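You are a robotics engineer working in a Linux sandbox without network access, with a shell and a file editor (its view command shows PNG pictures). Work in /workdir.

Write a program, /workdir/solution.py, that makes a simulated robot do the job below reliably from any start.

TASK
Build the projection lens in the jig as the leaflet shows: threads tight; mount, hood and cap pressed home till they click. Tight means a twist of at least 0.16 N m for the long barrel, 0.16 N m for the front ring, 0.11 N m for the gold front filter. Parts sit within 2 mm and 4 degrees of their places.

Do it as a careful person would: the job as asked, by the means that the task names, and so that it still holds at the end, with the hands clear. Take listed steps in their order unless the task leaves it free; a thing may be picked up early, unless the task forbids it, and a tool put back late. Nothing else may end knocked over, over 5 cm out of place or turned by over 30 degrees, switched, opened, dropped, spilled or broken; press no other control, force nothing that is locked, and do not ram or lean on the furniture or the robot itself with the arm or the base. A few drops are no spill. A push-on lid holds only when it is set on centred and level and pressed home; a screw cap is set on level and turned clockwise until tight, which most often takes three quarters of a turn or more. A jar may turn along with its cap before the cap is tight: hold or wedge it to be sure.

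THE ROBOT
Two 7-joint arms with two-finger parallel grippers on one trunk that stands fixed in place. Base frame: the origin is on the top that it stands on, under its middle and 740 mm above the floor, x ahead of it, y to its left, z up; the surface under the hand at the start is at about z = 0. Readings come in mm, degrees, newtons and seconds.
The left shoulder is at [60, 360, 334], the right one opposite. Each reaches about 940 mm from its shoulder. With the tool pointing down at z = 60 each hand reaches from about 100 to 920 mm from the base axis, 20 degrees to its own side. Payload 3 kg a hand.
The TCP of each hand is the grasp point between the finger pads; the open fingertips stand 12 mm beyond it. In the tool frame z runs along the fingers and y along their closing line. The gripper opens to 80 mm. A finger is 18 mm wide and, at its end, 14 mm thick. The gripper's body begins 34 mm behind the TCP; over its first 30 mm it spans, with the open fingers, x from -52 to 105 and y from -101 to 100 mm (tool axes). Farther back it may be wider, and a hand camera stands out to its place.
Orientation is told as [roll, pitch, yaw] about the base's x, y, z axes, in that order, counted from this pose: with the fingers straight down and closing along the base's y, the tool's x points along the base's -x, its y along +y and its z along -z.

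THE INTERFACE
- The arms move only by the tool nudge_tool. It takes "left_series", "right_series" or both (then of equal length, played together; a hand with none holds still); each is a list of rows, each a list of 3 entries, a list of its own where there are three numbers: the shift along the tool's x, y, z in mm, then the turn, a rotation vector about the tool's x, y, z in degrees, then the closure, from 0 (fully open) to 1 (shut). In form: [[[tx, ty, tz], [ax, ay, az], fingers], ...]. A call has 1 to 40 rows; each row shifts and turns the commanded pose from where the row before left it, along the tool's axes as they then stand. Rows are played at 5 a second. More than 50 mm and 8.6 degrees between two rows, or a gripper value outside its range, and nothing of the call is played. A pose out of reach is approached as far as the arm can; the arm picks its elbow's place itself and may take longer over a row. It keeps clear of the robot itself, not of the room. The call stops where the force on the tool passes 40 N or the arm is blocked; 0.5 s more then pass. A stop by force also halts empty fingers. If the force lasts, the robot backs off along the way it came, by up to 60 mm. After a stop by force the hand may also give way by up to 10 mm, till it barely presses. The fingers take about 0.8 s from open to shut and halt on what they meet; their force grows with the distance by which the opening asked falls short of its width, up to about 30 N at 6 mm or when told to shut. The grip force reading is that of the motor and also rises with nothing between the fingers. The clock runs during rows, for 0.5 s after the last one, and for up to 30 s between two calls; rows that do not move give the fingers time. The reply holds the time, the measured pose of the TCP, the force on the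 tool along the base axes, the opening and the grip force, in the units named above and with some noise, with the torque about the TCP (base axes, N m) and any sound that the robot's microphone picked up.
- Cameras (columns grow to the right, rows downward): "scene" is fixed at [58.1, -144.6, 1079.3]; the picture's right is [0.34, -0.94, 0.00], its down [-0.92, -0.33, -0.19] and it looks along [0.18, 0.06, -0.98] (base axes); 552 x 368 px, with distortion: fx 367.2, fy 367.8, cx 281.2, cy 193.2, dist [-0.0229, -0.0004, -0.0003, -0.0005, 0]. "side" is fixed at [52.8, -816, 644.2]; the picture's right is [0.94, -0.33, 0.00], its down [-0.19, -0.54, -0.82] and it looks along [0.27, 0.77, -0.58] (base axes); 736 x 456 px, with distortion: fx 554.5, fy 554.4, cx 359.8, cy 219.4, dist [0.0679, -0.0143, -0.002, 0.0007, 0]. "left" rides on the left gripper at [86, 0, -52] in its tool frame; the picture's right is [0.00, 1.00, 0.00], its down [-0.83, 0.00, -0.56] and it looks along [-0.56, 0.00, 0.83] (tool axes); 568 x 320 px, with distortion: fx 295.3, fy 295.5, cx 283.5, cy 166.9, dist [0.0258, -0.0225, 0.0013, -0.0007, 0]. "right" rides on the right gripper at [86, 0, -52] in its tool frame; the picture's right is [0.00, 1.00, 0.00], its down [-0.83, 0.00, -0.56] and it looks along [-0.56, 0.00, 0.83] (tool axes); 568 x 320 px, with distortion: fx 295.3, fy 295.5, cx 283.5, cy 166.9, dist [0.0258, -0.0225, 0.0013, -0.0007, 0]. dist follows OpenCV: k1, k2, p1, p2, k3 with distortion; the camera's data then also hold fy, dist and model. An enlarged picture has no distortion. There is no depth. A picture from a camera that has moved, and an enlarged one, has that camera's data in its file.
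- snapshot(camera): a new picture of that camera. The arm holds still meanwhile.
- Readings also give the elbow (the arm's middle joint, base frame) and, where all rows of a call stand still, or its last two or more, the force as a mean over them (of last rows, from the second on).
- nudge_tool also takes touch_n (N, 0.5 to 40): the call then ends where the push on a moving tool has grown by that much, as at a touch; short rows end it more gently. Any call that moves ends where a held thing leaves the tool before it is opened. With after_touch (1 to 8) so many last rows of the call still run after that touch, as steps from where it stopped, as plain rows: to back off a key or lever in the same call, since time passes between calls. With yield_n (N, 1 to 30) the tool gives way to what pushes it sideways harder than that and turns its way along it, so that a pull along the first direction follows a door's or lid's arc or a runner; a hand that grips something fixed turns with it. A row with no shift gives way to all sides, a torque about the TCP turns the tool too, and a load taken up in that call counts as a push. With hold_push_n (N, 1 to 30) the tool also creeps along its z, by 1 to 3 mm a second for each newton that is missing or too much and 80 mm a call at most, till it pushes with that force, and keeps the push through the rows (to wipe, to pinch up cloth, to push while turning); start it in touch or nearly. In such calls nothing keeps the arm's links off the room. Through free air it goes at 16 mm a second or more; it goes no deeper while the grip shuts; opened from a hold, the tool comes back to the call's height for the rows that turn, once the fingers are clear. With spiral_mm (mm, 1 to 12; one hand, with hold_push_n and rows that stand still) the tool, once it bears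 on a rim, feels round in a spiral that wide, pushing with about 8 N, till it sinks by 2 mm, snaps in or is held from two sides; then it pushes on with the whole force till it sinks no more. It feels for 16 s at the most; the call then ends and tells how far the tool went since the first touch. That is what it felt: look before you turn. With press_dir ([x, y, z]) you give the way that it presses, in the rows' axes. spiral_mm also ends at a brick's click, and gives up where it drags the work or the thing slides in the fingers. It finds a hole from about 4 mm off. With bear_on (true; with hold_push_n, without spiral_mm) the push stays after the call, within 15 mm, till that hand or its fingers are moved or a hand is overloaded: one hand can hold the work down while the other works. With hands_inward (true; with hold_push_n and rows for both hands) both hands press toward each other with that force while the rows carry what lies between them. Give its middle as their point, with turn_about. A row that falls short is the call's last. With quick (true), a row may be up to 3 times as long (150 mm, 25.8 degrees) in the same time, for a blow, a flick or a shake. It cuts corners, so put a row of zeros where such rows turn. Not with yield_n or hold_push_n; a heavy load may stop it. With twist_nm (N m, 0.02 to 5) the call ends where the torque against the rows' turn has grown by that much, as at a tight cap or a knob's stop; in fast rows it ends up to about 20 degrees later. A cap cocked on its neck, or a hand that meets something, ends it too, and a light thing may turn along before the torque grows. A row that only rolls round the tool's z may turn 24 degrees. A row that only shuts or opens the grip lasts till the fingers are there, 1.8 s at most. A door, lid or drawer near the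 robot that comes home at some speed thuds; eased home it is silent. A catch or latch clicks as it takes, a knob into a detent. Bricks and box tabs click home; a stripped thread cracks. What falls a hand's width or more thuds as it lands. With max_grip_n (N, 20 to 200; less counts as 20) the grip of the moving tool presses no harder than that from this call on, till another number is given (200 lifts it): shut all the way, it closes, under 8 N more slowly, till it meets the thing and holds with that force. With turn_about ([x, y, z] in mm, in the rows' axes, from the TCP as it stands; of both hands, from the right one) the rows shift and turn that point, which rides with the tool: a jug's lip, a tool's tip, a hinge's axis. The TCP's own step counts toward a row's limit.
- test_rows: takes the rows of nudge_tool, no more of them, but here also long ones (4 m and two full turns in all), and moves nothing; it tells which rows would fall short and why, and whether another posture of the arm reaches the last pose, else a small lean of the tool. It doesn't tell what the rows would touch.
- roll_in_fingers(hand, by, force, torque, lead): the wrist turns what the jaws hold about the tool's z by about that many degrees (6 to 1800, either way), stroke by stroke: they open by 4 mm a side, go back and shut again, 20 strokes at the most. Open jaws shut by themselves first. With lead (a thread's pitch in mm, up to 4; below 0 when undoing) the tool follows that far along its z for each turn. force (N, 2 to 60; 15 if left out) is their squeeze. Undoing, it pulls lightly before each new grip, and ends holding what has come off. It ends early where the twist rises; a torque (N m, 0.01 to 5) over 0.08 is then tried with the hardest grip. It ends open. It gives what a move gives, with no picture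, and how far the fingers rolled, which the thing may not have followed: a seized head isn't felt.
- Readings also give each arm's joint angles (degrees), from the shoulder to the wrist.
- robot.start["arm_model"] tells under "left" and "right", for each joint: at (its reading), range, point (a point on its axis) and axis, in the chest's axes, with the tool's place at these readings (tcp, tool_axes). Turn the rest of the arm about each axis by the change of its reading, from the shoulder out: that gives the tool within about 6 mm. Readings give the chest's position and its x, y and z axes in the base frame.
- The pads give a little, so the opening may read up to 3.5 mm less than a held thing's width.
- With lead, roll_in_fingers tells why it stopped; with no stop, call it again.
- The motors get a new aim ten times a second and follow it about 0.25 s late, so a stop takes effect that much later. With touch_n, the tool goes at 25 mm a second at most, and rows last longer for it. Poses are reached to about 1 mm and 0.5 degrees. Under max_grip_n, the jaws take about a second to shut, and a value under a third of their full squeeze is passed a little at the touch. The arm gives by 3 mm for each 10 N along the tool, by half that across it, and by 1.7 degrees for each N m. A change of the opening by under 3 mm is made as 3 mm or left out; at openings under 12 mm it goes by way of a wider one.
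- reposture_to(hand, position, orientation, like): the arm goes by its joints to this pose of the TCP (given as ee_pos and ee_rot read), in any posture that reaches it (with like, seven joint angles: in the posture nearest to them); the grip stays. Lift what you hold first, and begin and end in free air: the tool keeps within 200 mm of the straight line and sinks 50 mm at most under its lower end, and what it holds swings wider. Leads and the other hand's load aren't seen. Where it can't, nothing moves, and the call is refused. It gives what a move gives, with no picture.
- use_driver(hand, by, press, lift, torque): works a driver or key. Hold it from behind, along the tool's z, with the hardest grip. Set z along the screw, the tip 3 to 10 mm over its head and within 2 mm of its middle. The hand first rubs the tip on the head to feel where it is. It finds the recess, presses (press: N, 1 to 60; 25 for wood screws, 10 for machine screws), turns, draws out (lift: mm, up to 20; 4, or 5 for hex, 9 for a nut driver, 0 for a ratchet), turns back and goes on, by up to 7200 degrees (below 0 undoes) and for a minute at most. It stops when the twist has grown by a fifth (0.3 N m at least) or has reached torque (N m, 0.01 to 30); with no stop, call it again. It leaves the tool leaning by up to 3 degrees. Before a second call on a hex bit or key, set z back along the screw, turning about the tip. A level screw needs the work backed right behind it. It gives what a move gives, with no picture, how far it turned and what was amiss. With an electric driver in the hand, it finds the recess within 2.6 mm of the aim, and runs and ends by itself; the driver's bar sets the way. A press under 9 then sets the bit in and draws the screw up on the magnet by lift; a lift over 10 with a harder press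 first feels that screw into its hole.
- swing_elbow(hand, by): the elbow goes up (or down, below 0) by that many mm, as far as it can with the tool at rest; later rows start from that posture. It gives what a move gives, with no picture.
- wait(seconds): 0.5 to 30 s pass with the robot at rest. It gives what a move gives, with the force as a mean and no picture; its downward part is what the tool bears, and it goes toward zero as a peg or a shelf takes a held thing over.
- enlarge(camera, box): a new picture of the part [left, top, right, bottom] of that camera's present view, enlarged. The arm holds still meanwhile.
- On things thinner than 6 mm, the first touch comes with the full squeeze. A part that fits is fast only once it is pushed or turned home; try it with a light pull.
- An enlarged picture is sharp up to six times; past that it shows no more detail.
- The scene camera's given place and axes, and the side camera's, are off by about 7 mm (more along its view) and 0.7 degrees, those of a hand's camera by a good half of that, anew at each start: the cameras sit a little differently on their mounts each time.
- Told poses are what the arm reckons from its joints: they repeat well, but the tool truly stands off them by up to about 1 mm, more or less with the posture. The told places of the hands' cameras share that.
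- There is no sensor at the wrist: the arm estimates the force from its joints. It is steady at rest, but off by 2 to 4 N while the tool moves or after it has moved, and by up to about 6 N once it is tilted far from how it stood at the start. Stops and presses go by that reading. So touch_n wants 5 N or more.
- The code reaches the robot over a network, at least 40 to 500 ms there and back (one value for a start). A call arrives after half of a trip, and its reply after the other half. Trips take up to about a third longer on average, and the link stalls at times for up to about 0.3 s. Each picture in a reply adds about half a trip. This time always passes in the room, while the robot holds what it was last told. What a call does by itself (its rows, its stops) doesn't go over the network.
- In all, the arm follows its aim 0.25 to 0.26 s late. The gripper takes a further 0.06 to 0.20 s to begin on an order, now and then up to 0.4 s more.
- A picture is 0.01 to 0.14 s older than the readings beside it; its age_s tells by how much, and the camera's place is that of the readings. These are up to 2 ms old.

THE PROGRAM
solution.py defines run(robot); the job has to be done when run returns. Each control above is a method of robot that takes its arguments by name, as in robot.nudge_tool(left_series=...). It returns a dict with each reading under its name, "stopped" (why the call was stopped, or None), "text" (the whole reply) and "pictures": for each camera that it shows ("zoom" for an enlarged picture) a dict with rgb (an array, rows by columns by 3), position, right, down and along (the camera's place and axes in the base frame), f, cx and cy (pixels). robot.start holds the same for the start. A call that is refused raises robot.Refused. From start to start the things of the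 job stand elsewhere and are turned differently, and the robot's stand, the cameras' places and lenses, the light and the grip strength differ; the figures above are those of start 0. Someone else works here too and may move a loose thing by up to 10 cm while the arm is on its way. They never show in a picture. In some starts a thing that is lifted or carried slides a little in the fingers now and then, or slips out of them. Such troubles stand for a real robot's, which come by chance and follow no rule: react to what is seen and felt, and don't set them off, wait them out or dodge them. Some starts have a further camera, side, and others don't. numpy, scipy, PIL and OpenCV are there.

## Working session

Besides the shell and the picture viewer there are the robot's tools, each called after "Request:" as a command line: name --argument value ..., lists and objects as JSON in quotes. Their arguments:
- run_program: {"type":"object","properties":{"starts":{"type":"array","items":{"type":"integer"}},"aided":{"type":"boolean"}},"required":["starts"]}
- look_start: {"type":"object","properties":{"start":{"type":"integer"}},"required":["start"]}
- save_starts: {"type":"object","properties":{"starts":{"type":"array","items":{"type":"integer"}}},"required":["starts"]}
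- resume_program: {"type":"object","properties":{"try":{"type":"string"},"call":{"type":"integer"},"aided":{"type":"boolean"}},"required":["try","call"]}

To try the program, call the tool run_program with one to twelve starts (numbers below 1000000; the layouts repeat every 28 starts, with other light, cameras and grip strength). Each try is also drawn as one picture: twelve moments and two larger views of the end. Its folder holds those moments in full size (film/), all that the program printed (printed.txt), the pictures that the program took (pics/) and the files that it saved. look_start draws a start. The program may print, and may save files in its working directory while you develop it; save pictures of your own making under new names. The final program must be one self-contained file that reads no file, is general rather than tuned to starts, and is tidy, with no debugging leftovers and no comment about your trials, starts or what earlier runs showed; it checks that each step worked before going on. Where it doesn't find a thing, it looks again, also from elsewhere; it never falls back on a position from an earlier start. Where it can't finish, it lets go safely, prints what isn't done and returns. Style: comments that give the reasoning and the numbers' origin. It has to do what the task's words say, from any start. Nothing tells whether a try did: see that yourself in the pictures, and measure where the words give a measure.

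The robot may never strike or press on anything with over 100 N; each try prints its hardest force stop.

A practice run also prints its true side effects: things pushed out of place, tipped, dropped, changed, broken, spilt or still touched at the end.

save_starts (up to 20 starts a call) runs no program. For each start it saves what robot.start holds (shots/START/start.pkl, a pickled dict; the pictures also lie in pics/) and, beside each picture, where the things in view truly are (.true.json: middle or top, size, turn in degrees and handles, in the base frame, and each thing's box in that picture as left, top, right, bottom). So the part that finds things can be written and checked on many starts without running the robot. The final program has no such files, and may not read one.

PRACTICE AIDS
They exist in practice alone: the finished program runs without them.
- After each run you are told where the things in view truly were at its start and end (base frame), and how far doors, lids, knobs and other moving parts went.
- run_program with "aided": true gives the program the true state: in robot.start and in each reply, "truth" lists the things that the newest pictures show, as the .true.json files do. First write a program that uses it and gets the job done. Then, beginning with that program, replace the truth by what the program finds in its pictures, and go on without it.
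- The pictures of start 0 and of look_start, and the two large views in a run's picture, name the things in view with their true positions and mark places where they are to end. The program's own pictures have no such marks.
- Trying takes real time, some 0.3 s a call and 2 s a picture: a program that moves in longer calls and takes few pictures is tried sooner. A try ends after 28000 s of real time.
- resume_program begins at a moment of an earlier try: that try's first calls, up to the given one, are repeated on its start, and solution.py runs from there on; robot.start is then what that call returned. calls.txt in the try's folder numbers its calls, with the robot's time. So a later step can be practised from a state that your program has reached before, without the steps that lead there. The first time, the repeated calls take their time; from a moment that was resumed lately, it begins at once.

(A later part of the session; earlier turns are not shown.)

```bash
cd /workdir && cat dev/p4b_stray.py; sed -n 1,250p dev/p5_job.py
```

```text
# --------------------------------------------------------------------------- parts that have fallen

def part_axes(poses):
    """The axes of a stray part. Its pose is that of its middle, and ends with a lean like a hand's."""
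    return tool_axes(poses) @ FINGERS_DOWN


class Stray(Thing):
    """A part that lies anyhow: on the jig, against something, on its side or on its head."""

    def __init__(self, part, pose, misfit=0.0):
        self.part, self.pose, self.misfit = part, pose, misfit
        self.top = self.hull()[:, 2].max()

    def hull(self):
        return Thing(self.part, np.array([0, 0, -self.part.height / 2, 0])).hull() @ part_axes(self.pose).T + self.pose[:3]

    def outside(self, xy):
        return np.linalg.norm(xy - self.pose[:2], axis=-1) - np.linalg.norm(self.hull()[:, :2] - self.pose[:2], axis=1).max()

    def stands(self):
        """Whether it stands upright on the table itself."""
        return landing(self.part, self.pose[4]) < 5 and self.pose[2] < self.part.height / 2 + 3

    def end(self, grasp):
        """The end that faces the hand: the middle of its widest rim, the way out along its axis, and what the jaws read."""
        part, axis = self.part, part_axes(self.pose)[:, 2]
        if axis @ tool_axes(grasp)[:, 2] < 0:
            return self.pose[:3] + axis * part.height / 2, axis, part.width
        radius, z = part.under[0] if part.under else (part.radius, 0)
        return self.pose[:3] + axis * (z - part.height / 2), -axis, 2 * radius - 0.7 if radius > part.rims[0][0] + 2 else part.width

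    def width(self, grasp):
        return self.end(grasp)[2]

    def tilts(self, yaw):
        """Its tilt about the closing line of a hand with that yaw, and across it. The jaws square the second one up."""
        x, y, z = part_axes(self.pose)[:, 2] @ about_z(yaw)
        return math.degrees(math.atan2(x, z)), math.degrees(math.asin(y))


def landing(part, tilt):
    """How far from upright a part ends that is let go at that tilt. Under 45 degrees it settles on its foot and near
    90 it stays on its side. Else it had best lie flat on its head than topple."""
    tilt = abs(wrap(tilt, 360 if part.under else 180))
    return tilt if tilt < 45 else 90 + abs(tilt - 90) if abs(tilt - 90) < 17 else 360 - tilt


def stray_shape(part, eye):
    """The edges that a camera at eye sees on a part, and points in its main colour, all counted from its middle."""
    under = part.under or tuple((radius, part.height - z) for radius, z in part.rims)
    facing, far = (part.rims, under) if eye[2] > 0 else (under, part.rims)
    side, slant = np.r_[unit(bearing(eye)), 0], abs(eye[2]) / np.linalg.norm(eye)
    # The third rim lies in a recess, and shows only from well in front.
    edges = [circle(radius, z, 36) for radius, z in facing[:2 + (slant > 0.6)] if (part, radius) != (MOUNT, MOUNT_HALF)]
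    face = circle(part.paint[0][0], facing[0][1], 12)[0][:12 * (slant > 0.4)]
    radius, ends = part.rims[0][0], (under[0][1], part.rims[0][1])
    wall = (radius * side @ about_z(np.linspace(-50, 50, 8)) + [0, 0, np.mean(ends)])[:8 * (slant < 0.85)]
    if part is MOUNT:
        edges.append(square(MOUNT_HALF, MOUNT_PLATE * (eye[2] > 0), 12)[:2])
    if slant < 0.85 and (part is not MOUNT or eye[2] > 0):
        points, tangents = circle(*far[0], 36)
        edges.append((points[points @ side > 4], tangents[points @ side > 4]))
        flanks = [radius * np.cross(side, [0, 0, way]) + [0, 0, z] for way in (-1, 1) for z in np.arange(ends[0] + 2, ends[1], 4)]
        edges.append((np.array(flanks), np.tile([0, 0, 1.0], (len(flanks), 1))))
    points, tangents = map(np.vstack, zip(*edges))
    return points - [0, 0, part.height / 2], tangents, np.vstack([face, wall]) - [0, 0, part.height / 2]


def shown_mean(edges):
    """The mean over the edges in view, for each pose. Hidden ones only count once they are many."""
    edges = np.concatenate(edges, -1)
    return edges.sum(-1) / np.maximum((edges > 0).sum(-1), 0.55 * edges.shape[-1])


def blur_of(picture, place, mm):
    return max(1.0, round(2 * mm * picture.scale(place)) / 2)


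def fit_stray(pictures, part, pose):
    """A part that lies about so, fitted to views from several sides."""
    for mm in (1.6, 0.7, 0.25):
        shapes = [stray_shape(part, (picture.place - pose[:3]) @ part_axes(pose)) for picture in pictures]

        def score(poses):
            axes = part_axes(poses).transpose(0, 2, 1)
            return shown_mean([picture.edge(points @ axes + poses[:, None, :3], tangents @ axes, blur_of(picture, pose[:3], 0.7 * mm))
                               for picture, (points, tangents, _) in zip(pictures, shapes)])
        # Where a round part lies nearly flat, its yaw tells little.
        turn = 3 if part is MOUNT else 3 / max(0.2, abs(math.sin(math.radians(pose[4]))))
        pose, clear = climb(score, pose, mm * np.array([1, 1, 1, turn, 3]), rounds=5)
    seen = np.vstack([picture.colour(points @ part_axes(pose).T + pose[:3]) for picture, (_, _, points) in zip(pictures, shapes)])
    off = unlikeness(seen, part.paint[0][2])[~np.isnan(seen[:, 0])]
    return Stray(part, pose, 1 - clear + 0.5 * (np.median(off) if len(off) else 1))


def rims_in(pictures, part, place, reach):
    """Poses of the clearest circles as wide as the part, within reach of the place and at any tilt."""
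    radius, _ = part.rims[0]
    points, tangents = circle(radius, 0, 20)
    steps = np.arange(-reach, reach + 1, 3.5)
    grid = np.stack(np.meshgrid(steps, steps, (0, 6, 12, 18)), -1).reshape(-1, 3) + [*place[:2], 0]
    found = []
    for tilt, count in ((0, 1), (20, 7), (42, 12), (65, 14), (90, 16)):
        for yaw in np.arange(count) * 360 / count:
            axes = part_axes([0, 0, 0, yaw, tilt])
            middles = grid + [0, 0, radius * axes[:2, 2] @ unit(yaw) + (part.height - 4) * axes[2, 2]]
            rim = middles[:, None] + points @ axes.T
            scores = shown_mean([picture.edge(rim, tangents @ axes.T, blur_of(picture, place, 1.4)) for picture in pictures])
            found += [(scores[i], np.r_[middles[i], yaw, tilt]) for i in np.argsort(-scores)[:20]]
    return [pose for _, pose in sorted(found, key=lambda one: -one[0])]


def find_strays(pictures, part, place, reach, taken):
    """The ways in which the part may lie within reach of the place, the best first.
    taken tells whether some other thing is known to stand at a place."""
    found, tried = [], []
    # The rim that shows may be that of either end.
    ends = [(0, part.rims[0][1] - part.height / 2)] + [(180, part.height / 2 - z) for _, z in part.under[:1]]
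    for rim in rims_in(pictures, part, place, reach):
        axis = part_axes(rim)[:, 2]
        if len(tried) < 10 and all(math.dist(rim[:3], at) + 20 * math.dist(axis, way) > 12 for at, way in tried) and not taken(rim[:2]):
            tried.append((rim[:3], axis))
            found += [fit_stray(pictures, part, shifted(rim, np.r_[-out * axis, 0, flip])) for flip, out in ends]
    return sorted(found, key=lambda stray: stray.misfit)


# --------------------------------------------------------------------------- the job

PARK = (500.0, 480.0, 350.0)                    # left hand; the right one mirrors y
# x, y and lean of the left hand's views from z = 330. Mirrored, they cover the table as far as the hands reach.
VIEWS = ((540, 330, 20), (420, 400, 36), (300, 140, 40), (470, 40, 25))
MORE_VIEWS = ((600, 250, 15), (540, 500, 22), (300, 520, 42), (300, 60, 45))
# Distance from the TCP, yaw inward from the arm's bearing, and lean of the views that calibrate a camera on the jig.
JIG_VIEWS = ((150, -45, 0), (62, -90, 0), (62, 0, 0), (120, 0, 25), (62, 90, 0), (120, 110, 25), (150, 135, 0), (62, 180, 0))
GAP = 16.0                                      # the open jaws are so much wider than the part
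TIGHT = 0.24                                    # half as much again as asked; at about 0.3 the mount's catch lets go
STRAY_MISFIT = 0.62                             # a part that is truly there has less; see fit_stray
SAG = 0.3                                       # pressing down, the arm yields outward by this share of what it yields upward
LEANS = (0, 25, 35, 45, 52, -12, -24)           # beyond these the palm or the camera meets the table
STAND_UP_LEAN = 45.0                            # half of the quarter turn, so that the palm clears the table at both ends


class Hold:
    """A part in a hand."""

    def __init__(self, arm, thing):
        self.arm, self.part, self.origin = arm, thing.part, (thing, arm.aim)
        self.yaw, self.lean, self.width = thing.pose[3] - arm.aim[3], round(arm.aim[4]), arm.width
        self.foot = (thing.pose[:3] - arm.at) @ arm.axes * [1, 0, 1]        # closing has centred it between the fingers
        if isinstance(thing, Stray):
            thing = Stray(thing.part, np.r_[thing.pose[:3], arm.aim[3], thing.tilts(arm.aim[3])[0]])
        self.points = (thing.hull() - thing.pose[:3]) @ arm.axes + self.foot
        if isinstance(thing, Stray):
            self.turn_up(thing.pose[4])

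    def pose(self, foot, yaw):
        """The hand's pose that puts the part's foot there."""
        pose = np.r_[foot, yaw, self.lean]
        return shifted(pose, -tool_axes(pose) @ self.foot)

    def turn_up(self, tilt):
        """From now on, poses hold a stray part as near upright as the table lets the hand lean."""
        def lowest(points, lean):
            return (points @ tool_axes([0, 0, 0, 0, lean])[2]).min()
        hand = np.vstack([PALM, finger_points(self.width)])
        leans = [lean for lean in range(-38, 53, 2) if lowest(hand, lean) > lowest(self.points, lean) + 2]
        self.lean = min(leans or [self.lean], key=lambda lean: landing(self.part, tilt + lean - self.lean))
        axes = tool_axes([0, 0, 0, 0, self.lean])
        self.foot = np.r_[(axes @ self.foot)[:2], lowest(self.points, self.lean)] @ axes

    def stand_up(self):
        """From now on, poses hold the barrel upright on its flange."""
        flange = [-BARREL.height / 2, 0, LYING_BARREL.grip + BARREL.height / 2 * math.sin(math.radians(BARREL_DIP))]
        self.foot = self.foot + flange @ tool_axes([0, 0, 0, 0, self.lean])
        self.part, self.lean = BARREL, self.lean - 90 - BARREL_DIP


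def fingers_drop(lean):
    """How far the fingers' lowest edge lies under the TCP."""
    return TIP * math.cos(math.radians(lean)) + 9 * abs(math.sin(math.radians(lean)))


def grasps(thing, arm):
    """Grasps on a thing, each with the cost of the extra handling that it brings. Close to an arm's base a hand
    has to lean; the part is then moved to a free place and taken anew from straight above."""
    part, found = thing.part, []
    if part is LYING_BARREL:
        for turn, lean in itertools.product((0, 180), (0, 25, STAND_UP_LEAN, 52, -20)):
            yaw = thing.pose[3] + turn
            # A leaning palm has to hang over the barrel's end.
            place = thing.pose[:2] + 30 * np.sign(lean) * unit(yaw)
            found.append((0 if (turn, lean) == (0, STAND_UP_LEAN) else 60 + abs(lean), np.r_[place, thing.pose[2] + part.grip, yaw, lean]))
    elif isinstance(thing, Stray):
        for turn, lean, beyond in itertools.product(range(0, 360, 15), LEANS + (-33,), (0, 2.5, 5, 7.5)):
            yaw = thing.pose[3] + turn
            (tilt, across), (rim, out, width) = thing.tilts(yaw), thing.end([0, 0, 0, yaw, lean])
            pose = np.r_[rim + beyond * out, yaw, lean]
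            plate = part is MOUNT and width != part.width
            if abs(across) < 25 and pose[2] > fingers_drop(lean) + 1.5 and not (plate and turn % 90):
                ending = min(landing(part, tilt + new - lean) for new in range(-28, 53, 4))
                found.append((ending + abs(across) + 2 * beyond + 0.1 * abs(lean), pose))
    else:
        for yaw, lean in itertools.product(range(0, 360, 15), LEANS):
            height = thing.pose[2] + part.grip - TIP + fingers_drop(lean)
            found.append((60 * (lean != 0) + abs(lean), np.r_[thing.pose[:2], height, yaw, lean]))
    for cost, pose in found:
        pose[3], wound = arm.yaw_near(pose[:2], pose[3])
        wrist = np.linalg.norm(backed(pose, WRIST_BACK)[:2] - arm.base)
        if 255 < wrist < 810:
            cost += 2 * arm.overbend(pose)
            other_shoulder = np.linalg.norm(pose[:2] - arm.base * [1, -1])
            yield cost + 0.06 * wound + 0.2 * max(0, 290 - wrist, wrist - 700) + 0.3 * max(0, 330 - other_shoulder), pose


def look_back(part):
    """How far the hand stands back from a grasp for the camera to see the whole part."""
    return 75.0 if part is LYING_BARREL else part.height - part.grip + 40


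def room_for(room, arm, thing, grasp):
    """Least room around the open hand as it goes from that look to the grasp."""
    poses = [backed(grasp, mm) for mm in np.linspace(0, look_back(thing.part), 4)]
    return room.clearance(arm, poses, min(80, thing.width(grasp) + GAP), without=thing)


class Job:
    def __init__(self, robot):
        self.robot = Listener(robot)
        self.arms = [Arm(self.robot, name) for name in ("left", "right")]
        self.room = Room()
        self.working = None         # the arm that is not parked
        self.hold = None
        self.placed = []            # the parts in the jig
        self.slipped = None         # where a part last left the hand unasked
        self.missed = []            # each arm and grasp that it did not get down to
        self.doubted = None         # a thing that turned out not to be what the last survey took it for
        self.done = 0               # how many of them are fastened and checked
        self.drift = np.zeros(2)    # how far the top of the lens stands off the jig's middle
        self.tries = 0

    # ----------------------------------------------------------------------- moving

    def route(self, arm, goal, then=()):
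        """A clear way to the goal, from which the arm also reaches the poses that follow; or None."""
        def room(poses):
            return self.room.clearance(arm, poses, arm.width, self.hold and self.hold.points)
        arm.unwind()
        need, overbend = min(10.0, room([arm.aim, goal]) - 1), arm.overbend([arm.aim, goal]) + 8
        for way in arm.ways(goal):
            poses = densified([arm.aim, *way], 15, 10)
            if arm.overbend(poses) < overbend and room(poses) > need:
                short = arm.falls_short([*way, *then])
                if not short:
                    return way
                if short[0] >= len(way) - 1:        # it is the goal itself, so no other way will do
                    break
        return None

    def move(self, arm, *poses, step=40.0):
        arrived = arm.line(*poses, step=step)
        self.check_hold()
        if not arrived:
            raise Mishap(f"the {arm.name} arm was stopped: {arm.reply['stopped'] or 'out of reach'}")

    def travel(self, arm, goal):
        way = self.route(arm, goal)
        if way is None:
            raise Mishap(f"there is no clear way for the {arm.name} arm")
        self.move(arm, *way)

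    def park(self, arm):
        goal = np.array([PARK[0], PARK[1] * arm.side, PARK[2], 0, 0])
        way = self.room.jig is not None and self.route(arm, goal)
        self.move(arm, *(way or [raised(arm.aim, max(arm.aim[2], 340)), goal]))

    def use(self, arm):
        """One arm works at a time; the other waits high at its own side."""
        if self.working not in (None, arm):
            self.park(self.working)
        self.working = arm

    # ----------------------------------------------------------------------- looking

    def screens(self):
        """The lens, as a solid that hides what lies behind it."""
        if not self.placed:
            return []
        radius = max(part.radius for part in self.placed) + 2
        return [np.vstack([circle(radius, z, 16)[0] + self.room.jig[:3] for z in (FRAME_TOP, self.room.tower)])]

    def overviews(self, views):
        """Takes each hand through these views, and yields the arm and its picture at each."""
        for arm in sorted(self.arms, key=lambda arm: arm is not self.working):
            self.use(arm)
            self.park(arm)
            for x, y, lean in views:
                self.move(arm, np.array([x, y * arm.side, 330.0, 0, lean]))
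                yield arm, photo(arm, screens=self.screens())

    def views_of(self, place, half):
        """Pictures of half mm round a place, from as many sides as a hand gets to."""
        pictures = []
        for lean, arm in itertools.product((0, 30), sorted(self.arms, key=lambda arm: abs(math.dist(arm.base, place[:2]) - 480))):
            self.use(arm)
            arm.opening = 80.0
            for turn in (-75, 15, 105, 185):
                poses = (backed(np.r_[place, bearing(place[:2] - arm.base) - arm.side * turn, lean], 1.6 * half + more) for more in range(0, 150, 25))
                pose = next((pose for pose in poses if self.room.clearance(arm, pose, 80) > 15), None)
                way = pose is not None and self.route(arm, pose)
                if way and arm.line(*way, step=40):
                    pictures.append(photo(arm, place, half, self.screens()))
            if len(pictures) > 2:
                break
        return pictures

    def set_up(self):
        """Find the table, the leaflet and the jig, and calibrate both cameras on the jig."""
        for arm in self.arms:
            self.park(arm)
        pictures = []
        for views in (VIEWS, MORE_VIEWS):
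            pictures += [picture for _, picture in self.overviews(views)]
            self.room.table, self.room.leaflet, self.room.jig = furniture(pictures)
            if self.room.jig is not None:
                break
        else:
            raise Trouble("the jig is not to be seen")
        for arm in reversed(self.arms):
            self.use(arm)
            self.calibrate(arm)
        self.room.jig = np.mean([arm.jig for arm in self.arms], 0)

    def calibrate(self, arm):
        middle, pictures = self.room.jig[:3] + [0, 0, FRAME_TOP], []
        for extra in np.array([0, -25]) + 9 * self.tries:
            for distance, turn, lean in JIG_VIEWS:
                pose = backed(np.r_[middle, bearing(middle[:2] - arm.base) - arm.side * (turn + extra), lean], distance)
                way = self.room.clearance(arm, pose, arm.width) > 10 and self.route(arm, pose)
                if way:
                    self.move(arm, *way)
                    pictures.append(photo(arm, middle, 60))
            lens, jig, error = calibrate(pictures, self.room.jig)
            if error < 0.3:
                arm.lens, arm.jig = lens, jig
                return
        raise Mishap(f"the {arm.name} camera's views of the jig do not agree")

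    def survey(self):
        """Find the parts that are still loose."""
        wanted, guesses, places = STEPS[len(self.placed):], [], []
        self.room.things = []
        # Once the whole table has been seen, a part in poor light is better guessed at than given up.
        for views, worst in ((VIEWS, 1.0), (MORE_VIEWS, 1.4)):
            for arm, picture in self.overviews(views):
                for xy, half in blobs(picture):
                    # The robot's own mast stands at the origin.
                    if half < 42 and np.linalg.norm(xy) > 60 and self.room.distance(np.r_[xy, 0]) > 0:
                        guesses += guesses_at(photo(arm, np.r_[xy, 15], 58), xy, half, wanted)
                        places.append(xy)
            things = identify(guesses, places, wanted, worst, self.doubted)
            if sum(thing.part is not None for thing in things) == len(wanted):
                break
        self.room.things, self.doubted = things, None

    def inspect(self, arm, part, foot):
        """Whether the part stands in the lens with its foot at that height. The camera looks down at about 50 degrees,
        so a part that stands too high seems nearly as far off the axis. A glint may hide a rim from one side."""
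        place, top = arm.jig[:3] + [0, 0, foot], max(self.room.tower, foot + part.height)
        for turn in (0, 60):
            self.move(arm, raised(arm.aim, arm.jig[2] + top + 40))
            if turn:
                self.move(arm, shifted(arm.aim, [0, 0, 0, turn]))
            picture = photo(arm, place + [0, 0, part.height], 1.5 * part.radius)
            if part.joint == "slide":
```

```bash
cd /workdir && sed -n 250,660p dev/p5_job.py
```

```text
            if part.joint == "slide":
                off, seen = np.zeros(2), shows_near_side(picture, part, place)
            else:
                pose, score = fit(picture, part, np.r_[place, arm.jig[3]], 8, 6)
                off = pose[:2] - arm.jig[:2]
                seen = score > 0.45 and np.linalg.norm(off) < 2.8
            if seen:
                # Only loose cells can stand off the axis. The picture is about as sure as the place where one was let go.
                self.room.tower, self.drift = top, 0.6 * off * (part.joint == "stack")
                return True
        return False

    # ----------------------------------------------------------------------- taking and setting down

    def check_hold(self):
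        if self.hold and abs(self.hold.arm.width - self.hold.width) > 2.5:
            part, self.slipped, self.hold = self.hold.part, self.hold.arm.at[:2], None
            raise Mishap(f"the {part.name} is no longer in the hand")

    def approach(self, thing):
        """Choose the best grasp that an arm can get to, and go to where the camera sees the thing from there."""
        options = []
        for arm in self.arms:
            for cost, grasp in grasps(thing, arm):
                room = room_for(self.room, arm, thing, grasp)
                if room > 2:
                    # Each new try comes from another side, in case a glint or a neighbour spoilt the last.
                    other_side = 6 * math.cos(math.radians(grasp[3] + 100 * self.tries)) * (self.tries > 0)
                    cost += 80 * sum(other is arm and pose[4] == grasp[4] and math.dist(pose[:3], grasp[:3]) < 4 for other, pose in self.missed)
                    options.append((cost + 3 * max(0, 14 - room) + 3 * (arm is not self.working) + other_side, arm, grasp))
        for _, arm, grasp in sorted(options, key=lambda option: option[0])[:60]:
            self.use(arm)
            arm.opening = min(80, thing.width(grasp) + GAP)
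            way = self.route(arm, backed(grasp, look_back(thing.part)), [grasp])
            # Close by the robot's own body, a pose that passed the test may still be missed by a few mm.
            if way and arm.line(*way, step=40):
                return arm, grasp
        raise Mishap(f"neither hand can get at the {thing.part.name}")

    def look_again(self, arm, thing, grasp):
        """The grasp as a look at the thing from close by corrects it."""
        part, before = thing.part, np.r_[thing.pose[:2], arm.jig[2], thing.pose[3]]
        picture = photo(arm, before[:3] + [0, 0, part.grip], 60 if part is LYING_BARREL else 1.7 * part.radius)
        pose, score = fit(picture, part, before, 10, 8)
        if score < 0.4:
            raise Mishap(f"the {part.name} is not where it was seen")
        if likeliest(picture, STEPS[len(self.placed):], part, pose).name != part.name:
            self.doubted = thing
            raise Mishap(f"what was taken for the {part.name} looks like another part from close by")
        turn = pose[3] - before[3] if part is LYING_BARREL else 0
        grasp = np.r_[pose[:3] + about_z(turn) @ (grasp[:3] - thing.pose[:3]), grasp[3] + turn, grasp[4]]
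        thing.pose = pose
        return grasp

    def take(self, thing):
        """Grip the thing and lift it."""
        (arm, grasp), part, stray = self.approach(thing), thing.part, isinstance(thing, Stray)
        if not stray:                           # that one has just been seen from all sides
            grasp = self.look_again(arm, thing, grasp)
        self.move(arm, backed(grasp, look_back(part) - 12))
        if arm.feel(grasp, 2.5, BUMP) or np.linalg.norm(arm.at - grasp[:3]) > 3:
            self.missed.append((arm, grasp))
            arm.follow(1.0)
            self.move(arm, backed(arm.aim, 40))
            raise Mishap(f"the hand did not get down to the {part.name}")
        arm.grip(0)
        if abs(arm.width - thing.width(grasp)) > (3 if stray else 1.5):
            width, self.doubted = arm.width, thing
            self.let_go(arm, part, thing.width(grasp))
            raise Mishap(f"the jaws closed to {width} mm, which is not the {part.name}")
        self.room.things.remove(thing)
        self.hold = Hold(arm, thing)
        self.move(arm, shifted(arm.aim, [0, 0, 30]), step=15)

    def let_go(self, arm, part, width):
        self.hold = None
        arm.grip(width + GAP)
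        self.move(arm, backed(arm.aim, look_back(part)), step=20)

    def free_places(self):
        """Places for the held part, nearest first, from which it can be taken from above; with the hand's pose for each."""
        hold, arm = self.hold, self.hold.arm
        rooms = self.room, self.room.at_turn(hold.part)
        low, high = self.room.table + [[100, 100], [-100, -100]]
        places = np.stack(np.meshgrid(np.arange(low[0], high[0], 25), np.arange(low[1], high[1], 25)), -1).reshape(-1, 2)
        for xy in sorted(places, key=lambda xy: np.linalg.norm(xy - arm.at[:2])):
            if cramped(xy) or not 330 < np.linalg.norm(xy - arm.base) < 620 or self.room.distance(np.r_[xy, 0]) < 60:
                continue
            for turn in (0, 45, -45, 90, -90, 135, 180):
                pose = hold.pose(np.r_[xy, arm.jig[2]], bearing(xy - arm.base) - arm.side * turn)
                if arm.overbend(pose) > 0:
                    continue
                thing = Thing(hold.part, np.r_[xy, arm.jig[2], pose[3] + hold.yaw])
                if (self.room.clearance(arm, [backed(pose, look_back(hold.part)), shifted(pose, [0, 0, 25]), pose], 80, hold.points) > 12
                        and any(all(room_for(room, arm, thing, grasp) > 12 for room in rooms)
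                                for cost, grasp in grasps(thing, arm) if cost < 12)):
                    yield thing, pose

    def set_down(self):
        """Put the held part in a free place, or failing that back where it was taken from. Gives it as a thing."""
        arm = self.hold.arm
        some = itertools.islice(self.free_places(), 0, 120, 3)      # every third, since neighbours fare alike
        for thing, pose in itertools.chain(some, [self.hold.origin]):
            way = self.route(arm, shifted(pose, [0, 0, 25]), [pose])
            if way:
                self.move(arm, *way)
                if not arm.feel(shifted(pose, [0, 0, 7]), 2.0, BUMP):
                    arm.feel(shifted(pose, [0, 0, -3]), 1.0, TOUCH)
                self.check_hold()
                self.room.things.append(thing)
                self.let_go(arm, thing.part, self.hold.width)
                return thing
        raise Trouble(f"there is no way to set the {self.hold.part.name} down")

    def make_room(self):
        """A part between the jig and the leaflet gets walled in as the lens grows, so it is moved out in time."""
        for thing in [thing for thing in self.room.things if thing.part]:
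            later = self.room.at_turn(thing.part)
            options = [(arm, thing, grasp) for arm in self.arms for _, grasp in grasps(thing, arm)]
            if not any(room_for(later, *option) > 7 for option in options):
                now, then = (max([0] + [room_for(room, *option) for option in options]) for room in (self.room, later))
                if now > then + 3:
                    self.take(thing)
                    self.set_down()

    def loose(self, part):
        return [thing for thing in self.room.things if thing.part and thing.part.name == part.name]

    def missing(self, part):
        return len(self.loose(part)) < sum(step.name == part.name for step in STEPS[len(self.placed):])

    def fetch(self, part):
        """Ends with the part upright in a hand that points straight down."""
        for _ in range(5):
            if not self.loose(part):
                raise Mishap(f"the {part.name} is not to be seen")
            self.take(min(self.loose(part), key=lambda thing: np.linalg.norm(thing.pose[:2] - self.working.at[:2])))
            hold = self.hold
            if hold.part is not LYING_BARREL and hold.lean == 0:
                return
            if hold.part is LYING_BARREL and hold.lean == STAND_UP_LEAN and abs(wrap(hold.yaw)) < 10:
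                hold.stand_up()
            self.set_down()
        raise Mishap(f"the {part.name} could not be taken from above")

    # ----------------------------------------------------------------------- picking up what has fallen

    def strays(self, part, xy, reach, without=None):
        """The ways in which the part may lie within reach of that place, the best first. The other parts' places are left out."""
        place, reach = np.r_[xy, FRAME_TOP], reach + part.height / 2
        known = [thing for thing in self.room.things if thing.part and thing is not without]
        pictures = self.views_of(place, reach + part.radius)
        if len(pictures) < 2:
            return []
        return find_strays(pictures, part, place, reach, lambda xy: any(thing.outside(xy) < -8 for thing in known))

    def hiding_places(self, part):
        """Where a part may lie that the survey did not find: in a patch that fits no part, on the jig, or where it fell."""
        yield from [thing.pose[:2] for thing in self.room.things if thing.part is None]
        for middle in [self.room.jig[:2]] + [self.slipped] * (self.slipped is not None):
            places = []
            for stray in self.strays(part, middle, 85):
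                if len(places) < 3 and all(math.dist(stray.pose[:2], xy) > 20 for xy in places):
                    places.append(stray.pose[:2])
            yield from places

    def put_right(self, found, thing=None):
        """Carry the best of these strays to a free place and turn it up, a quarter turn at a time, till it stands there.
        thing: what it has been taken for so far."""
        for _ in range(5):
            if not found or found[0].misfit > STRAY_MISFIT:
                return
            stray = found[0]
            self.room.things = [other for other in self.room.things
                                if other is not thing and (other.part or stray.outside(other.pose[:2]) > 10)]
            if stray.stands():
                self.room.things.append(Thing(stray.part, np.r_[stray.pose[:2], 0, stray.pose[3]]))
                return
            self.room.things.append(stray)
            self.take(stray)
            thing = self.set_down()
            found = self.strays(stray.part, thing.pose[:2], 30, thing)      # it may topple that far

    def recover(self, part):
        """See to it that the part stands upright on the table. The survey misses one that lies on the jig or on
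        its side, and takes one on its head for an upright one."""
        for thing in self.loose(part) * (part is not BARREL):
            self.put_right(self.strays(part, thing.pose[:2], 10, thing), thing)
        if self.missing(part):
            found = []
            for xy in self.hiding_places(part):
                found = sorted(found + self.strays(part, xy, 15), key=lambda stray: stray.misfit)
                if found and found[0].misfit < STRAY_MISFIT - 0.15:
                    break
            self.put_right(found)

    # ----------------------------------------------------------------------- putting on

    def lower(self, part):
        """Lower the held part into its place. It is twisted to and fro on the way: sliding friction then leaves
        it free to find its way in. The last stroke is clockwise, so that it never works against a thread."""
        hold, arm = self.hold, self.hold.arm
        axis, rest, top = arm.jig[:2], arm.jig[2] + part.seat + part.travel, arm.jig[2] + max(self.room.tower, FRAME_TOP)
        if part.joint == "screw":
            # A thread pulls its part to the middle. A hand that still held it would lever the mount out of its catch.
            lowest = min(rest + 2, (rest + top) / 2)
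        else:
            # The palm must stay above the barrel, so the narrow rings are let go on it and slide the rest of the way.
            lowest = max(rest - 3, top - 28 - part.grip)
        yaw, swing, stroke = bearing(axis - arm.base) - 45 * arm.side - 48, 96, 12
        if part is MOUNT:
            yaw, swing, stroke = yaw + wrap(arm.jig[3] - hold.yaw - yaw, 90) - 1.5, 3, 1

        def descent(off, start):
            # The cells have about 0.7 mm of play in each other. Each is drawn to the axis as it sinks in, or that would add up.
            shares = [(z, np.interp(z, [rest, max(rest + 1, min(start, top))], [0, 1])) for z in np.arange(lowest, start + 0.5)]
            return [hold.pose(np.r_[axis + share * off, z], yaw + swing * abs(wrap(i, 2 * stroke)) / stroke)
                    for i, (z, share) in enumerate(shares)][::-1]

        off, start, reached = self.drift, top + 4, math.inf
        others = [self.drift + 1.8 * unit(angle) for angle in (0, 180, 90, 270)]
        self.travel(arm, shifted(descent(off, start)[0], [0, 0, 14]))
        while True:
            poses = descent(off, start)
            self.move(arm, poses[0], step=8)
            touched = not arm.play(poses[1:], touch_n=TOUCH)
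            self.check_hold()
            foot = arm.at + arm.axes @ hold.foot
            if not touched or foot[2] < max(rest + 1.5, lowest + 1):
                return
            if foot[2] < reached - 0.3:         # a chamfer has steered the hand toward the hole; go on from there
                off, start, reached = foot[:2] - axis, foot[2], foot[2]
            elif others:
                self.move(arm, shifted(arm.aim, [0, 0, 3]))
                off, start = others.pop(), foot[2] + 3
            else:
                self.move(arm, hold.pose(np.r_[foot[:2], top + 18], arm.aim[3]), step=5)
                raise Mishap(f"the {part.name} catches {foot[2] - rest:.1f} mm above its place")

    def take_off(self, hold, grasp):
        """Take a part that sits badly back off the lens, if it is still where it was let go."""
        arm = hold.arm
        self.move(arm, shifted(grasp, [0, 0, 25]))
        if not arm.feel(shifted(grasp, [0, 0, 1]), 2.0, BUMP):
            arm.grip(0)
            if abs(arm.width - hold.part.width) < 1.5:
                self.hold = hold
            else:
                arm.grip(80)
        self.move(arm, raised(arm.aim, arm.jig[2] + max(self.room.tower, FRAME_TOP) + hold.part.grip + 25), step=8)

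    def put_on(self, part):
        if self.missing(part):                  # what slips out above the lens may fall into its place
            arm = self.working
            self.travel(arm, np.r_[arm.jig[:2], self.room.tower + part.height + 40, arm.yaw_near(arm.jig[:2], 0)[0], 0])
            if self.inspect(arm, part, part.seat + part.travel):
                return
        if self.tries or self.missing(part):
            self.recover(part)
        self.fetch(part)
        self.lower(part)
        hold, self.hold = self.hold, None
        arm, grasp = hold.arm, hold.arm.aim
        arm.grip(part.width + GAP)
        if not self.inspect(arm, part, part.seat + part.travel):
            self.take_off(hold, grasp)
            raise Mishap(f"the {part.name} is not seated")

    # ----------------------------------------------------------------------- fastening

    def over_lens(self, arm, z):
        return np.r_[arm.jig[:2], arm.jig[2] + z, arm.aim[3], 0]

    def screw(self, arm, part):
        """Turn the part with a light grip until it has twice in a row refused to follow a firm twist."""
        rolled = firm = 0
        for _ in range(16):
            self.move(arm, self.over_lens(arm, part.seat + part.grip + 2), step=15)
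            turned, met = arm.roll(720, 6, TIGHT)
            arm.grip(part.width + GAP)
            rolled += turned
            firm = firm + 1 if met and turned < 30 else 0
            if firm == 2:
                return
            if rolled > 360 * (part.travel / PITCH + 4):
                break
        raise Trouble(f"the {part.name} does not come tight")

    def press(self, arm, start, idle, limit, upright=None):
        """Press down from that pose, step by step, till a catch clicks or is passed (they are 1.3 mm deep) or the force
        is at the limit. Tells where the hand got to. A sideways push of 3 N on top of the lens springs the mount's
        catch, so the arm's sag is made up for, and a hand that grips the lens is steered to where that stands upright."""
        snaps, inward = self.robot.snaps, -unit(bearing(start[:2] - arm.base))
        steer, touched = np.zeros(2), None
        for z in start[2] - np.arange(0, 18, 1.2):
            sag = 0.0 if touched is None else SAG * (arm.at[2] - z)
            if not arm.play([raised(shifted(start, steer + sag * inward), z)]) or self.robot.snaps > snaps:
                break
            if arm.force[2] - idle > limit or (touched is not None and touched - arm.at[2] > 1.1):
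                break
            if touched is None and arm.force[2] - idle > 2.5:
                touched = arm.at[2]
            if upright is not None:
                steer += 0.6 * (upright - arm.at)[:2]
        reached = arm.at
        arm.play([raised(start, reached[2])] * 2)
        return reached

    def push_home(self, arm, part, lift):
        """Grip the part where it stands and press it home; tells whether a catch clicked. One that has sprung only
        takes again once it has been lifted by 3 mm. The mount's pocket is 5 mm deep."""
        self.move(arm, self.over_lens(arm, part.seat + 1 + part.grip), step=15)
        arm.grip(0)
        snaps, start, upright, idle = self.robot.snaps, arm.aim, arm.at, arm.force[2]
        for lift in (lift, True, True):
            for rise in range(2, 8 * lift):
                arm.play([shifted(start, [0, 0, rise])])
                if arm.at[2] - upright[2] > 3:
                    break
            reached = self.press(arm, shifted(start, [0, 0, 1.3 if lift else -1.2]), idle, 24, upright)    # the pads slip at about 28 N
            if self.robot.snaps > snaps:
                break
            # Pressed flat on its seat, the lens has drawn the hand to where it truly stands upright.
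            start, upright = shifted(start, reached - upright), reached
        arm.grip(part.width + GAP)
        return self.robot.snaps > snaps

    def thumb(self, arm, part):
        """Press on the part's rim with both fingertips, which bear more force than a grip does."""
        top = part.seat + 1.5 + part.height + TIP
        self.move(arm, self.over_lens(arm, top + 8))
        arm.grip(2 * part.rims[0][0] - 16)
        self.move(arm, self.over_lens(arm, top + 1.5), step=5)
        self.press(arm, arm.aim, arm.force[2], 33)      # one step short of the 40 N that stop a call
        self.move(arm, self.over_lens(arm, top + 8))
        arm.grip(part.width + GAP)

    def latch(self, arm, top):
        """Go on until every catch in the lens has been heard to click and not to spring since. A twist or a
        sideways load on the tall lens easily springs the mount's catch."""
        wanted = sum(part.joint == "click" for part in self.placed)
        # The cap's catch may be too weak to lift the lens by.
        for attempt, handle in enumerate([top, HOOD if top is CAP else top] * 4):
            if self.robot.snaps - self.robot.pops >= wanted:
                return
            if not self.push_home(arm, handle, attempt > 0 or top.joint != "click"):
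                self.thumb(arm, top)
        if self.robot.snaps - self.robot.pops < wanted:
            raise Trouble("a catch does not click")

    def fasten(self, part):
        arm = self.working
        if part.joint == "screw":
            self.screw(arm, part)
        if part.joint in ("screw", "click"):    # loose cells and rings are no handle to lift the mount by
            self.latch(arm, part)
            self.room.tower = part.seat + part.height
            if not self.inspect(arm, part, part.seat):
                raise Trouble(f"the {part.name} is not home")

    # ----------------------------------------------------------------------- the whole

    def build(self):
        surveyed = False
        for part in STEPS:
            for self.tries in range(8):
                try:
                    if any(arm.jig is None for arm in self.arms):
                        self.set_up()
                    if self.hold:
                        self.set_down()
                    if not surveyed:
                        self.survey()
                        surveyed = True
                    if len(self.placed) == self.done:
                        if self.tries < 3:      # it must not use up the tries of the part that is due
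                            self.make_room()
                        self.put_on(part)
                        self.placed.append(part)
                    self.fasten(part)
                    break
                except Mishap as mishap:
                    print(f"{mishap}; looking again")
                    surveyed = False
            else:
                raise Trouble(f"the {part.name} could not be put on")
            self.done += 1

    def withdraw(self):
        if self.hold:
            self.set_down()
        if self.working:
            self.park(self.working)


def run(robot):
    job = Job(robot)
    for stage in (job.build, job.withdraw):
        try:
            stage()
        except (Trouble, robot.Refused) as trouble:
            print(f"Stopped: {trouble}.")
    left = [part.name for part in STEPS[job.done:]]
    print("Not done: " + ", ".join(left) + "." if left else "The lens is built.")
```

```bash
cd /workdir && cat dev/edit.py dev/build.sh dev/ev.sh dev/st.sh; cat dev/tail.py; cat dev/x_d2.py
```

```text
def sub(f,a,b):
    f='/workdir/dev/'+f; s=open(f).read(); assert s.count(a)==1,(f,a,s.count(a)); open(f,'w').write(s.replace(a,b))
P,M,V,S,J='p1_parts.py','p2_motion.py','p3_vision.py','p4_survey.py','p5_job.py'
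#!/bin/sh
# build.sh [extra files] -> solution.py
cd /workdir/dev; cat p0_head.py p1_parts.py p2_motion.py p3_vision.py p4_survey.py p4b_stray.py p5_job.py "$@" > ../solution.py; python3 -m py_compile ../solution.py; wc -l ../solution.py
python3 /workdir/dev/check.py
#!/bin/sh
# ev.sh RUN [from] : events only
awk -v p="${2:-set_up}" '$0~p{f=1} f' runs/$1/log.txt | grep "HEARD\|^!!\|  cal \|> put_on\|> screw\|> thumb\|> push_home\|> take_off\|> set_down\|> survey\| roll " | sed "s/^ *//; s/{.*}//; s/\] \[.*) w [0-9.]*/]/; s/ t[0-9]* / /; s/, / /g; s/  */ /g; s/ nudg [0-9]*//; s/ roll 0/ roll/; s/ it has come off.*/ OFF/; s/ the twist at.*/ TW/; s/ stopped in.*//; s/HEARD //; s/> put_on /\n/; s/> push_home.*True/LP/; s/> push_home.*False/P/; s/> thumb.*/TH/; s/> screw.*/SCREW/; s/ *$//" | tr '\n' '|' | sed 's/||/\n/g'; echo
#!/bin/sh
# st.sh RUNPREFIX : stray events
for d in runs/$1_start*; do echo "== ${d##*start}"; grep "^!!\| repo " $d/log.txt | grep -v "^!! short\|^!! take \|^!! put_on\|^!! approach\|^!! set_down\|^!! recover\|^!! lower" | sed 's/^!! //; s/.* repo .*/REPOSTURE/; s/LOOK //; s/ | true/ =/; s/SURVEY /S:/; s/TURN //; s/ lean [0-9]*//; s/is no longer in the hand/SLIP/' | cut -c1-60 | tr '\n' '|' | sed 's/|DROP /\n/g; s/^DROP //' | cut -c1-${2:-400}; echo; done


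# ---- development only
import pickle, time, traceback, resource
LOG = open('log.txt', 'w')
SHOTS = []
def fmt(x):
    if isinstance(x, np.ndarray): return str(np.round(x, 1).tolist())
    if isinstance(x, (float, np.floating)): return '%.2f' % x
    if isinstance(x, Part): return x.name + ('_' if x is LYING_BARREL else '')
    if isinstance(x, Arm): return x.name[0].upper()
    if isinstance(x, Thing): return '<%s %s>' % (fmt(x.part), fmt(x.pose))
    if isinstance(x, (tuple, list)): return '(' + ', '.join(fmt(y) for y in x) + ')'
    if isinstance(x, (Picture, Job)): return ''
    return str(x)
def log(*a): print(*[fmt(x) for x in a], file=LOG, flush=True)
STATE = dict(stage='', truth=None, n=0, t=0)
class Spy:
    def __init__(self, robot): self.r, self.start, self.Refused = robot, robot.start, robot.Refused
    def __getattr__(self, name):
        def call(**k):
            if STATE['n'] > 5000: raise RuntimeError('too many calls')
            r = getattr(self.r, name)(**k); STATE['n'] += 1; STATE['t'] = r.get('time_s', STATE['t'])
            if name == 'enlarge':
                STATE['truth'] = r.get('truth'); STATE['data'] = r['pictures']['zoom']
                if r.get('heard'): log('      HEARD in enlarge', r['heard'])
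            elif name == 'snapshot': pass
            elif name == 'test_rows':
                if 'every row is in reach' not in r['text']: log('      test:', r['text'][:110].replace('\n', ' '))
            else:
                h = k.get('hand') or ('left' if 'left_series' in k else 'right'); rows = k.get(h + '_series', [])
                opts = {a: b for a, b in k.items() if 'series' not in a and a != 'hand'}
                log('     #%d t%.0f' % (STATE['n'], STATE['t']), h[0], name[:4], len(rows), opts or '', np.array(r[h + '_ee_pos']), np.array(r[h + '_ee_rot']), 'F', np.array(r[h + '_ft_force']),
                    'T', r[h + '_torque'], 'w', r[h + '_grip_width'], 'j%d,%d' % tuple(r[h + '_joint angles'][4:6]) if abs(r[h + '_joint angles'][4]) > 60 else '', r.get('fingers rolled', ''), 'HEARD ' + str(r['heard']) if r.get('heard') else '', (r['stopped'] or '')[:60], 'SHORT' if 'out of reach' in r['text'] else '')
            return r
        return call
def spy(owner, name, show=True):
    inner = getattr(owner, name)
    def outer(*a, **k):
        log('>', name, *a[1:]); old, STATE['stage'] = STATE['stage'], name
        try: out = inner(*a, **k)
        except Trouble as e: log('!!', name, e); raise
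        finally: STATE['stage'] = old
        if out is not None: log('  <', name, out)
        if name == 'survey': log('  things', a[0].room.things)
        if name == 'calibrate': log('  cal', np.round(a[1].lens, 2).tolist(), a[1].jig)
        if name == 'take': log('  hold', a[0].hold.foot, a[0].hold.yaw, a[0].hold.lean); inhand(a[0], 'lifted')
        if name == 'fasten': log('  clicks', a[0].robot.snaps - a[0].robot.pops)
        return out
    setattr(owner, name, outer)
for _n in ('set_up', 'calibrate', 'survey', 'inspect', 'approach', 'take', 'set_down', 'lower', 'put_on', 'screw', 'thumb', 'push_home', 'take_off', 'fasten', 'withdraw', 'recover'): spy(Job, _n)
_photo = photo
def photo(arm, around=None, half=None, screens=(), tag=None):
    p = _photo(arm, around, half, screens); tag = tag or STATE['stage']
    if tag not in ('set_up', 'calibrate') and (tag != 'survey' or JOB[0].placed):
        SHOTS.append(dict(tag=tag, n=STATE['n'], arm=arm.name, data=STATE['data'], lens=arm.lens, jig=arm.jig, at=arm.at, axes=arm.axes, width=arm.width, truth=STATE['truth'], around=around,
                          placed=len(JOB[0].placed), foot=JOB[0].hold.foot if JOB[0].hold else None))
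    if STATE['truth'] and around is not None and tag not in ('survey', 'calibrate'):
        t = min(STATE['truth'], key=lambda t: np.linalg.norm(np.array(t['centre']) - around))
        log('     truth', t['name'], t['centre'], t['foot_top_z'], 'yaw', t.get('yaw'), 'tilt', t.get('tilt'), 'rel', (np.array(t['centre']) - arm.at) @ arm.axes)
    return p
_fit = fit
def fit(picture, part, near, reach, turn=180.0):
    pose, score = _fit(picture, part, near, reach, turn)
    if STATE['stage'] not in ('survey', 'likeliest'): log('     fit', part, pose, score, 'misfit', misfit(picture, part, pose, score))
    return pose, score
_likeliest = likeliest
def likeliest(*a):
    old, STATE['stage'] = STATE['stage'], 'likeliest'
    try: return _likeliest(*a)
    finally: STATE['stage'] = old
def inhand(job, tag):
    if INHAND and job.hold: photo(job.hold.arm, job.hold.arm.at + job.hold.arm.axes @ [10, 0, 8], 40, tag=tag)
_travel = Job.travel
def travel(self, arm, goal):
    _travel(self, arm, goal); inhand(self, 'hover')
Job.travel = travel
_feel = Arm.feel
def feel(self, pose, step, force):
    out = _feel(self, pose, step, force)
    if not out and np.linalg.norm(self.at - pose[:3]) > 3: log('!! short', self.reply['text'][:900].replace('\n', ' '))
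    return out
Arm.feel = feel
JOB = []
_init = Job.__init__
def init(self, robot): _init(self, robot); JOB.append(self)
Job.__init__ = init
_run = run
def run(robot):
    try: _run(Spy(robot))
    except Exception: log(traceback.format_exc()); print(traceback.format_exc()[-200:])
    finally: pickle.dump(SHOTS, open('shots.pkl', 'wb')); print('calls', STATE['n'], 'time', STATE['t'], 'MB', resource.getrusage(resource.RUSAGE_SELF).ru_maxrss // 1024)
INHAND = True

TN = {'gold cell': 'gold lens cell', 'red cell': 'red lens cell', 'green cell': 'green lens cell', 'blue cell': 'blue lens cell',
      'focus ring': 'ribbed focus ring', 'square mount': 'square lens mount', 'white cap': 'white lens cap'}
CASES = []
_strays = Job.strays
def strays(self, part, xy, reach, without=None):
    n = len(SHOTS); old, STATE['stage'] = STATE['stage'], 'stray'
    try: found = _strays(self, part, xy, reach, without)
    finally: STATE['stage'] = old
    ts = [u for s in SHOTS[n:][::-1] for u in s['truth'] or [] if u['name'] == TN.get(part.name, part.name)]
    t = min(ts, key=lambda u: math.dist(u['centre'][:2], xy)) if ts else None
    CASES.append(dict(part=part.name, placed=len(self.placed), jig=self.room.jig, screens=self.screens(), truth=t, shots=SHOTS[n:], reach=reach + part.height / 2,
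                      known=[(k.part.name, k.pose) for k in self.room.things if k.part and k is not without]))
    pickle.dump(CASES, open('cases.pkl', 'wb'))
    b = found[0] if found else None
    log('!! LOOK r%d v%d' % (reach, len(SHOTS) - n), 'm%.2f t%d' % (b.misfit, abs(wrap(b.pose[4]))) if b else '-',
        ('| true t%d z%d err%d' % (t['tilt'], t['centre'][2], math.dist(b.pose[:3], t['centre']) if b else -1)) if t else '| ?')
    return found
Job.strays = strays
_turn_up = Hold.turn_up
def turn_up(self, tilt):
    a = self.lean; _turn_up(self, tilt); log('!! TURN %d>%d' % (a, self.lean))
Hold.turn_up = turn_up


# ---- dropping parts to practise their recovery (development only)
def drop(self, part, RNG, high):
    self.fetch(part); hold, arm = self.hold, self.hold.arm
    for _ in range(40):
        lean = RNG.choice([0, 20, 50]) if high else RNG.uniform(95, 125) * (part is not BARREL) + 30 * (part is BARREL)
        xy = self.room.jig[:2] + RNG.uniform(45 if self.placed else 15, 70 if high else 130) * unit(RNG.uniform(0, 360))
        z = max(75, self.room.tower + 33) if high else RNG.uniform(130, 190)
        pose = np.r_[xy, z + (part.grip - 18), bearing(xy - arm.base) - arm.side * RNG.uniform(-20, 45), lean]
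        way = self.room.clearance(arm, pose, 80, hold.points) > 12 and self.route(arm, pose)
        if way:
            self.move(arm, *way); self.hold = None; self.slipped = xy; arm.grip(80); arm.play([arm.aim] * 4)
            log('!! DROP', part, 'lean %d' % lean); return
    log('!! no drop pose'); self.set_down()
def rng(self): return np.random.default_rng(int(abs(self.robot.start['left_ee_pos'][0] * 10 + self.robot.start['right_ee_pos'][1] * 1000)))
def build(self):
    RNG = rng(self); self.set_up(); self.survey()
    parts = [CAP, FILTER] + [STEPS[i] for i in RNG.choice([0, 0, 2, 4, 4, 8, 12, 12, 14, 3], 3, replace=False)]
    for part in parts:
        try: self.tries = 0; drop(self, part, RNG, False)
        except Mishap as e: log('!! drop failed', e)
        for self.tries in (1, 2, 3):
            try:
                if self.hold: self.set_down()
                self.survey(); log('!! SURVEY', 'missing' if self.missing(part) else 'found', sum(t.part is None for t in self.room.things))
                self.recover(part)
                if not self.missing(part): break
            except Mishap as e: log('!! MISHAP', e)
        log('!! END', 'missing' if self.missing(part) else 'found')
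Job.build = build
```

```bash
cd /workdir && ls runs | tail -14; grep -n -i "refused\|REPOSTURE" runs/056_start218/log.txt | head; tail -5 runs/056_start218/log.txt | cut -c1-300; cat runs/056_start218/printed.txt | tail -8 | cut -c1-400
```

```text
055_start209
055_start210
055_start211
055_start212
056_start213
056_start214
056_start215
056_start216
056_start217
056_start218
056_start219
056_start220
056_start221
056_start222
> withdraw
     #1469 t1464 l nudg 2  [57.0, -167.7, 119.8] [-0.1, 29.9, 84.1] F [4.0, -2.8, -1.2] T (0.18, 0.31, -0.62) w 80.00 j-107,7    
     #1470 t1467 l repo 0 {'position': [57.48252598049679, -60.09120864007775, 320.0], 'orientation': [0, 0, 94.6292836223273], 'like': [22.4, 15.8, 5.1, 108.4, -1.7, 55.9, 28.3]} [57.2, -59.3, 320.4] [-0.1, 0.2, 94.7] F [1.6, -1.2, -0.2] T (0.06, 0.02, -0.07) w 80.00     
     #1472 t1476 l nudg 40  [503.7, 419.6, 349.4] [-0.1, 0.3, -18.8] F [1.3, -1.7, -0.4] T (0.04, -0.13, -0.19) w 80.00     
     #1473 t1478 l nudg 5  [499.6, 479.5, 351.9] [0.1, 0.2, 0.1] F [3.2, -2.1, -0.7] T (-0.04, 0.15, -0.11) w 80.00     
Stopped: it found no way there; nothing moved.
Not done: square mount, gold cell, spacer ring, red cell, aperture stop, green cell, spacer ring, blue cell, long barrel, aperture ring, orange trim ring, focus ring, front ring, gold front filter, lens hood, white cap.
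calls 1473 time 1478.0 MB 332
```

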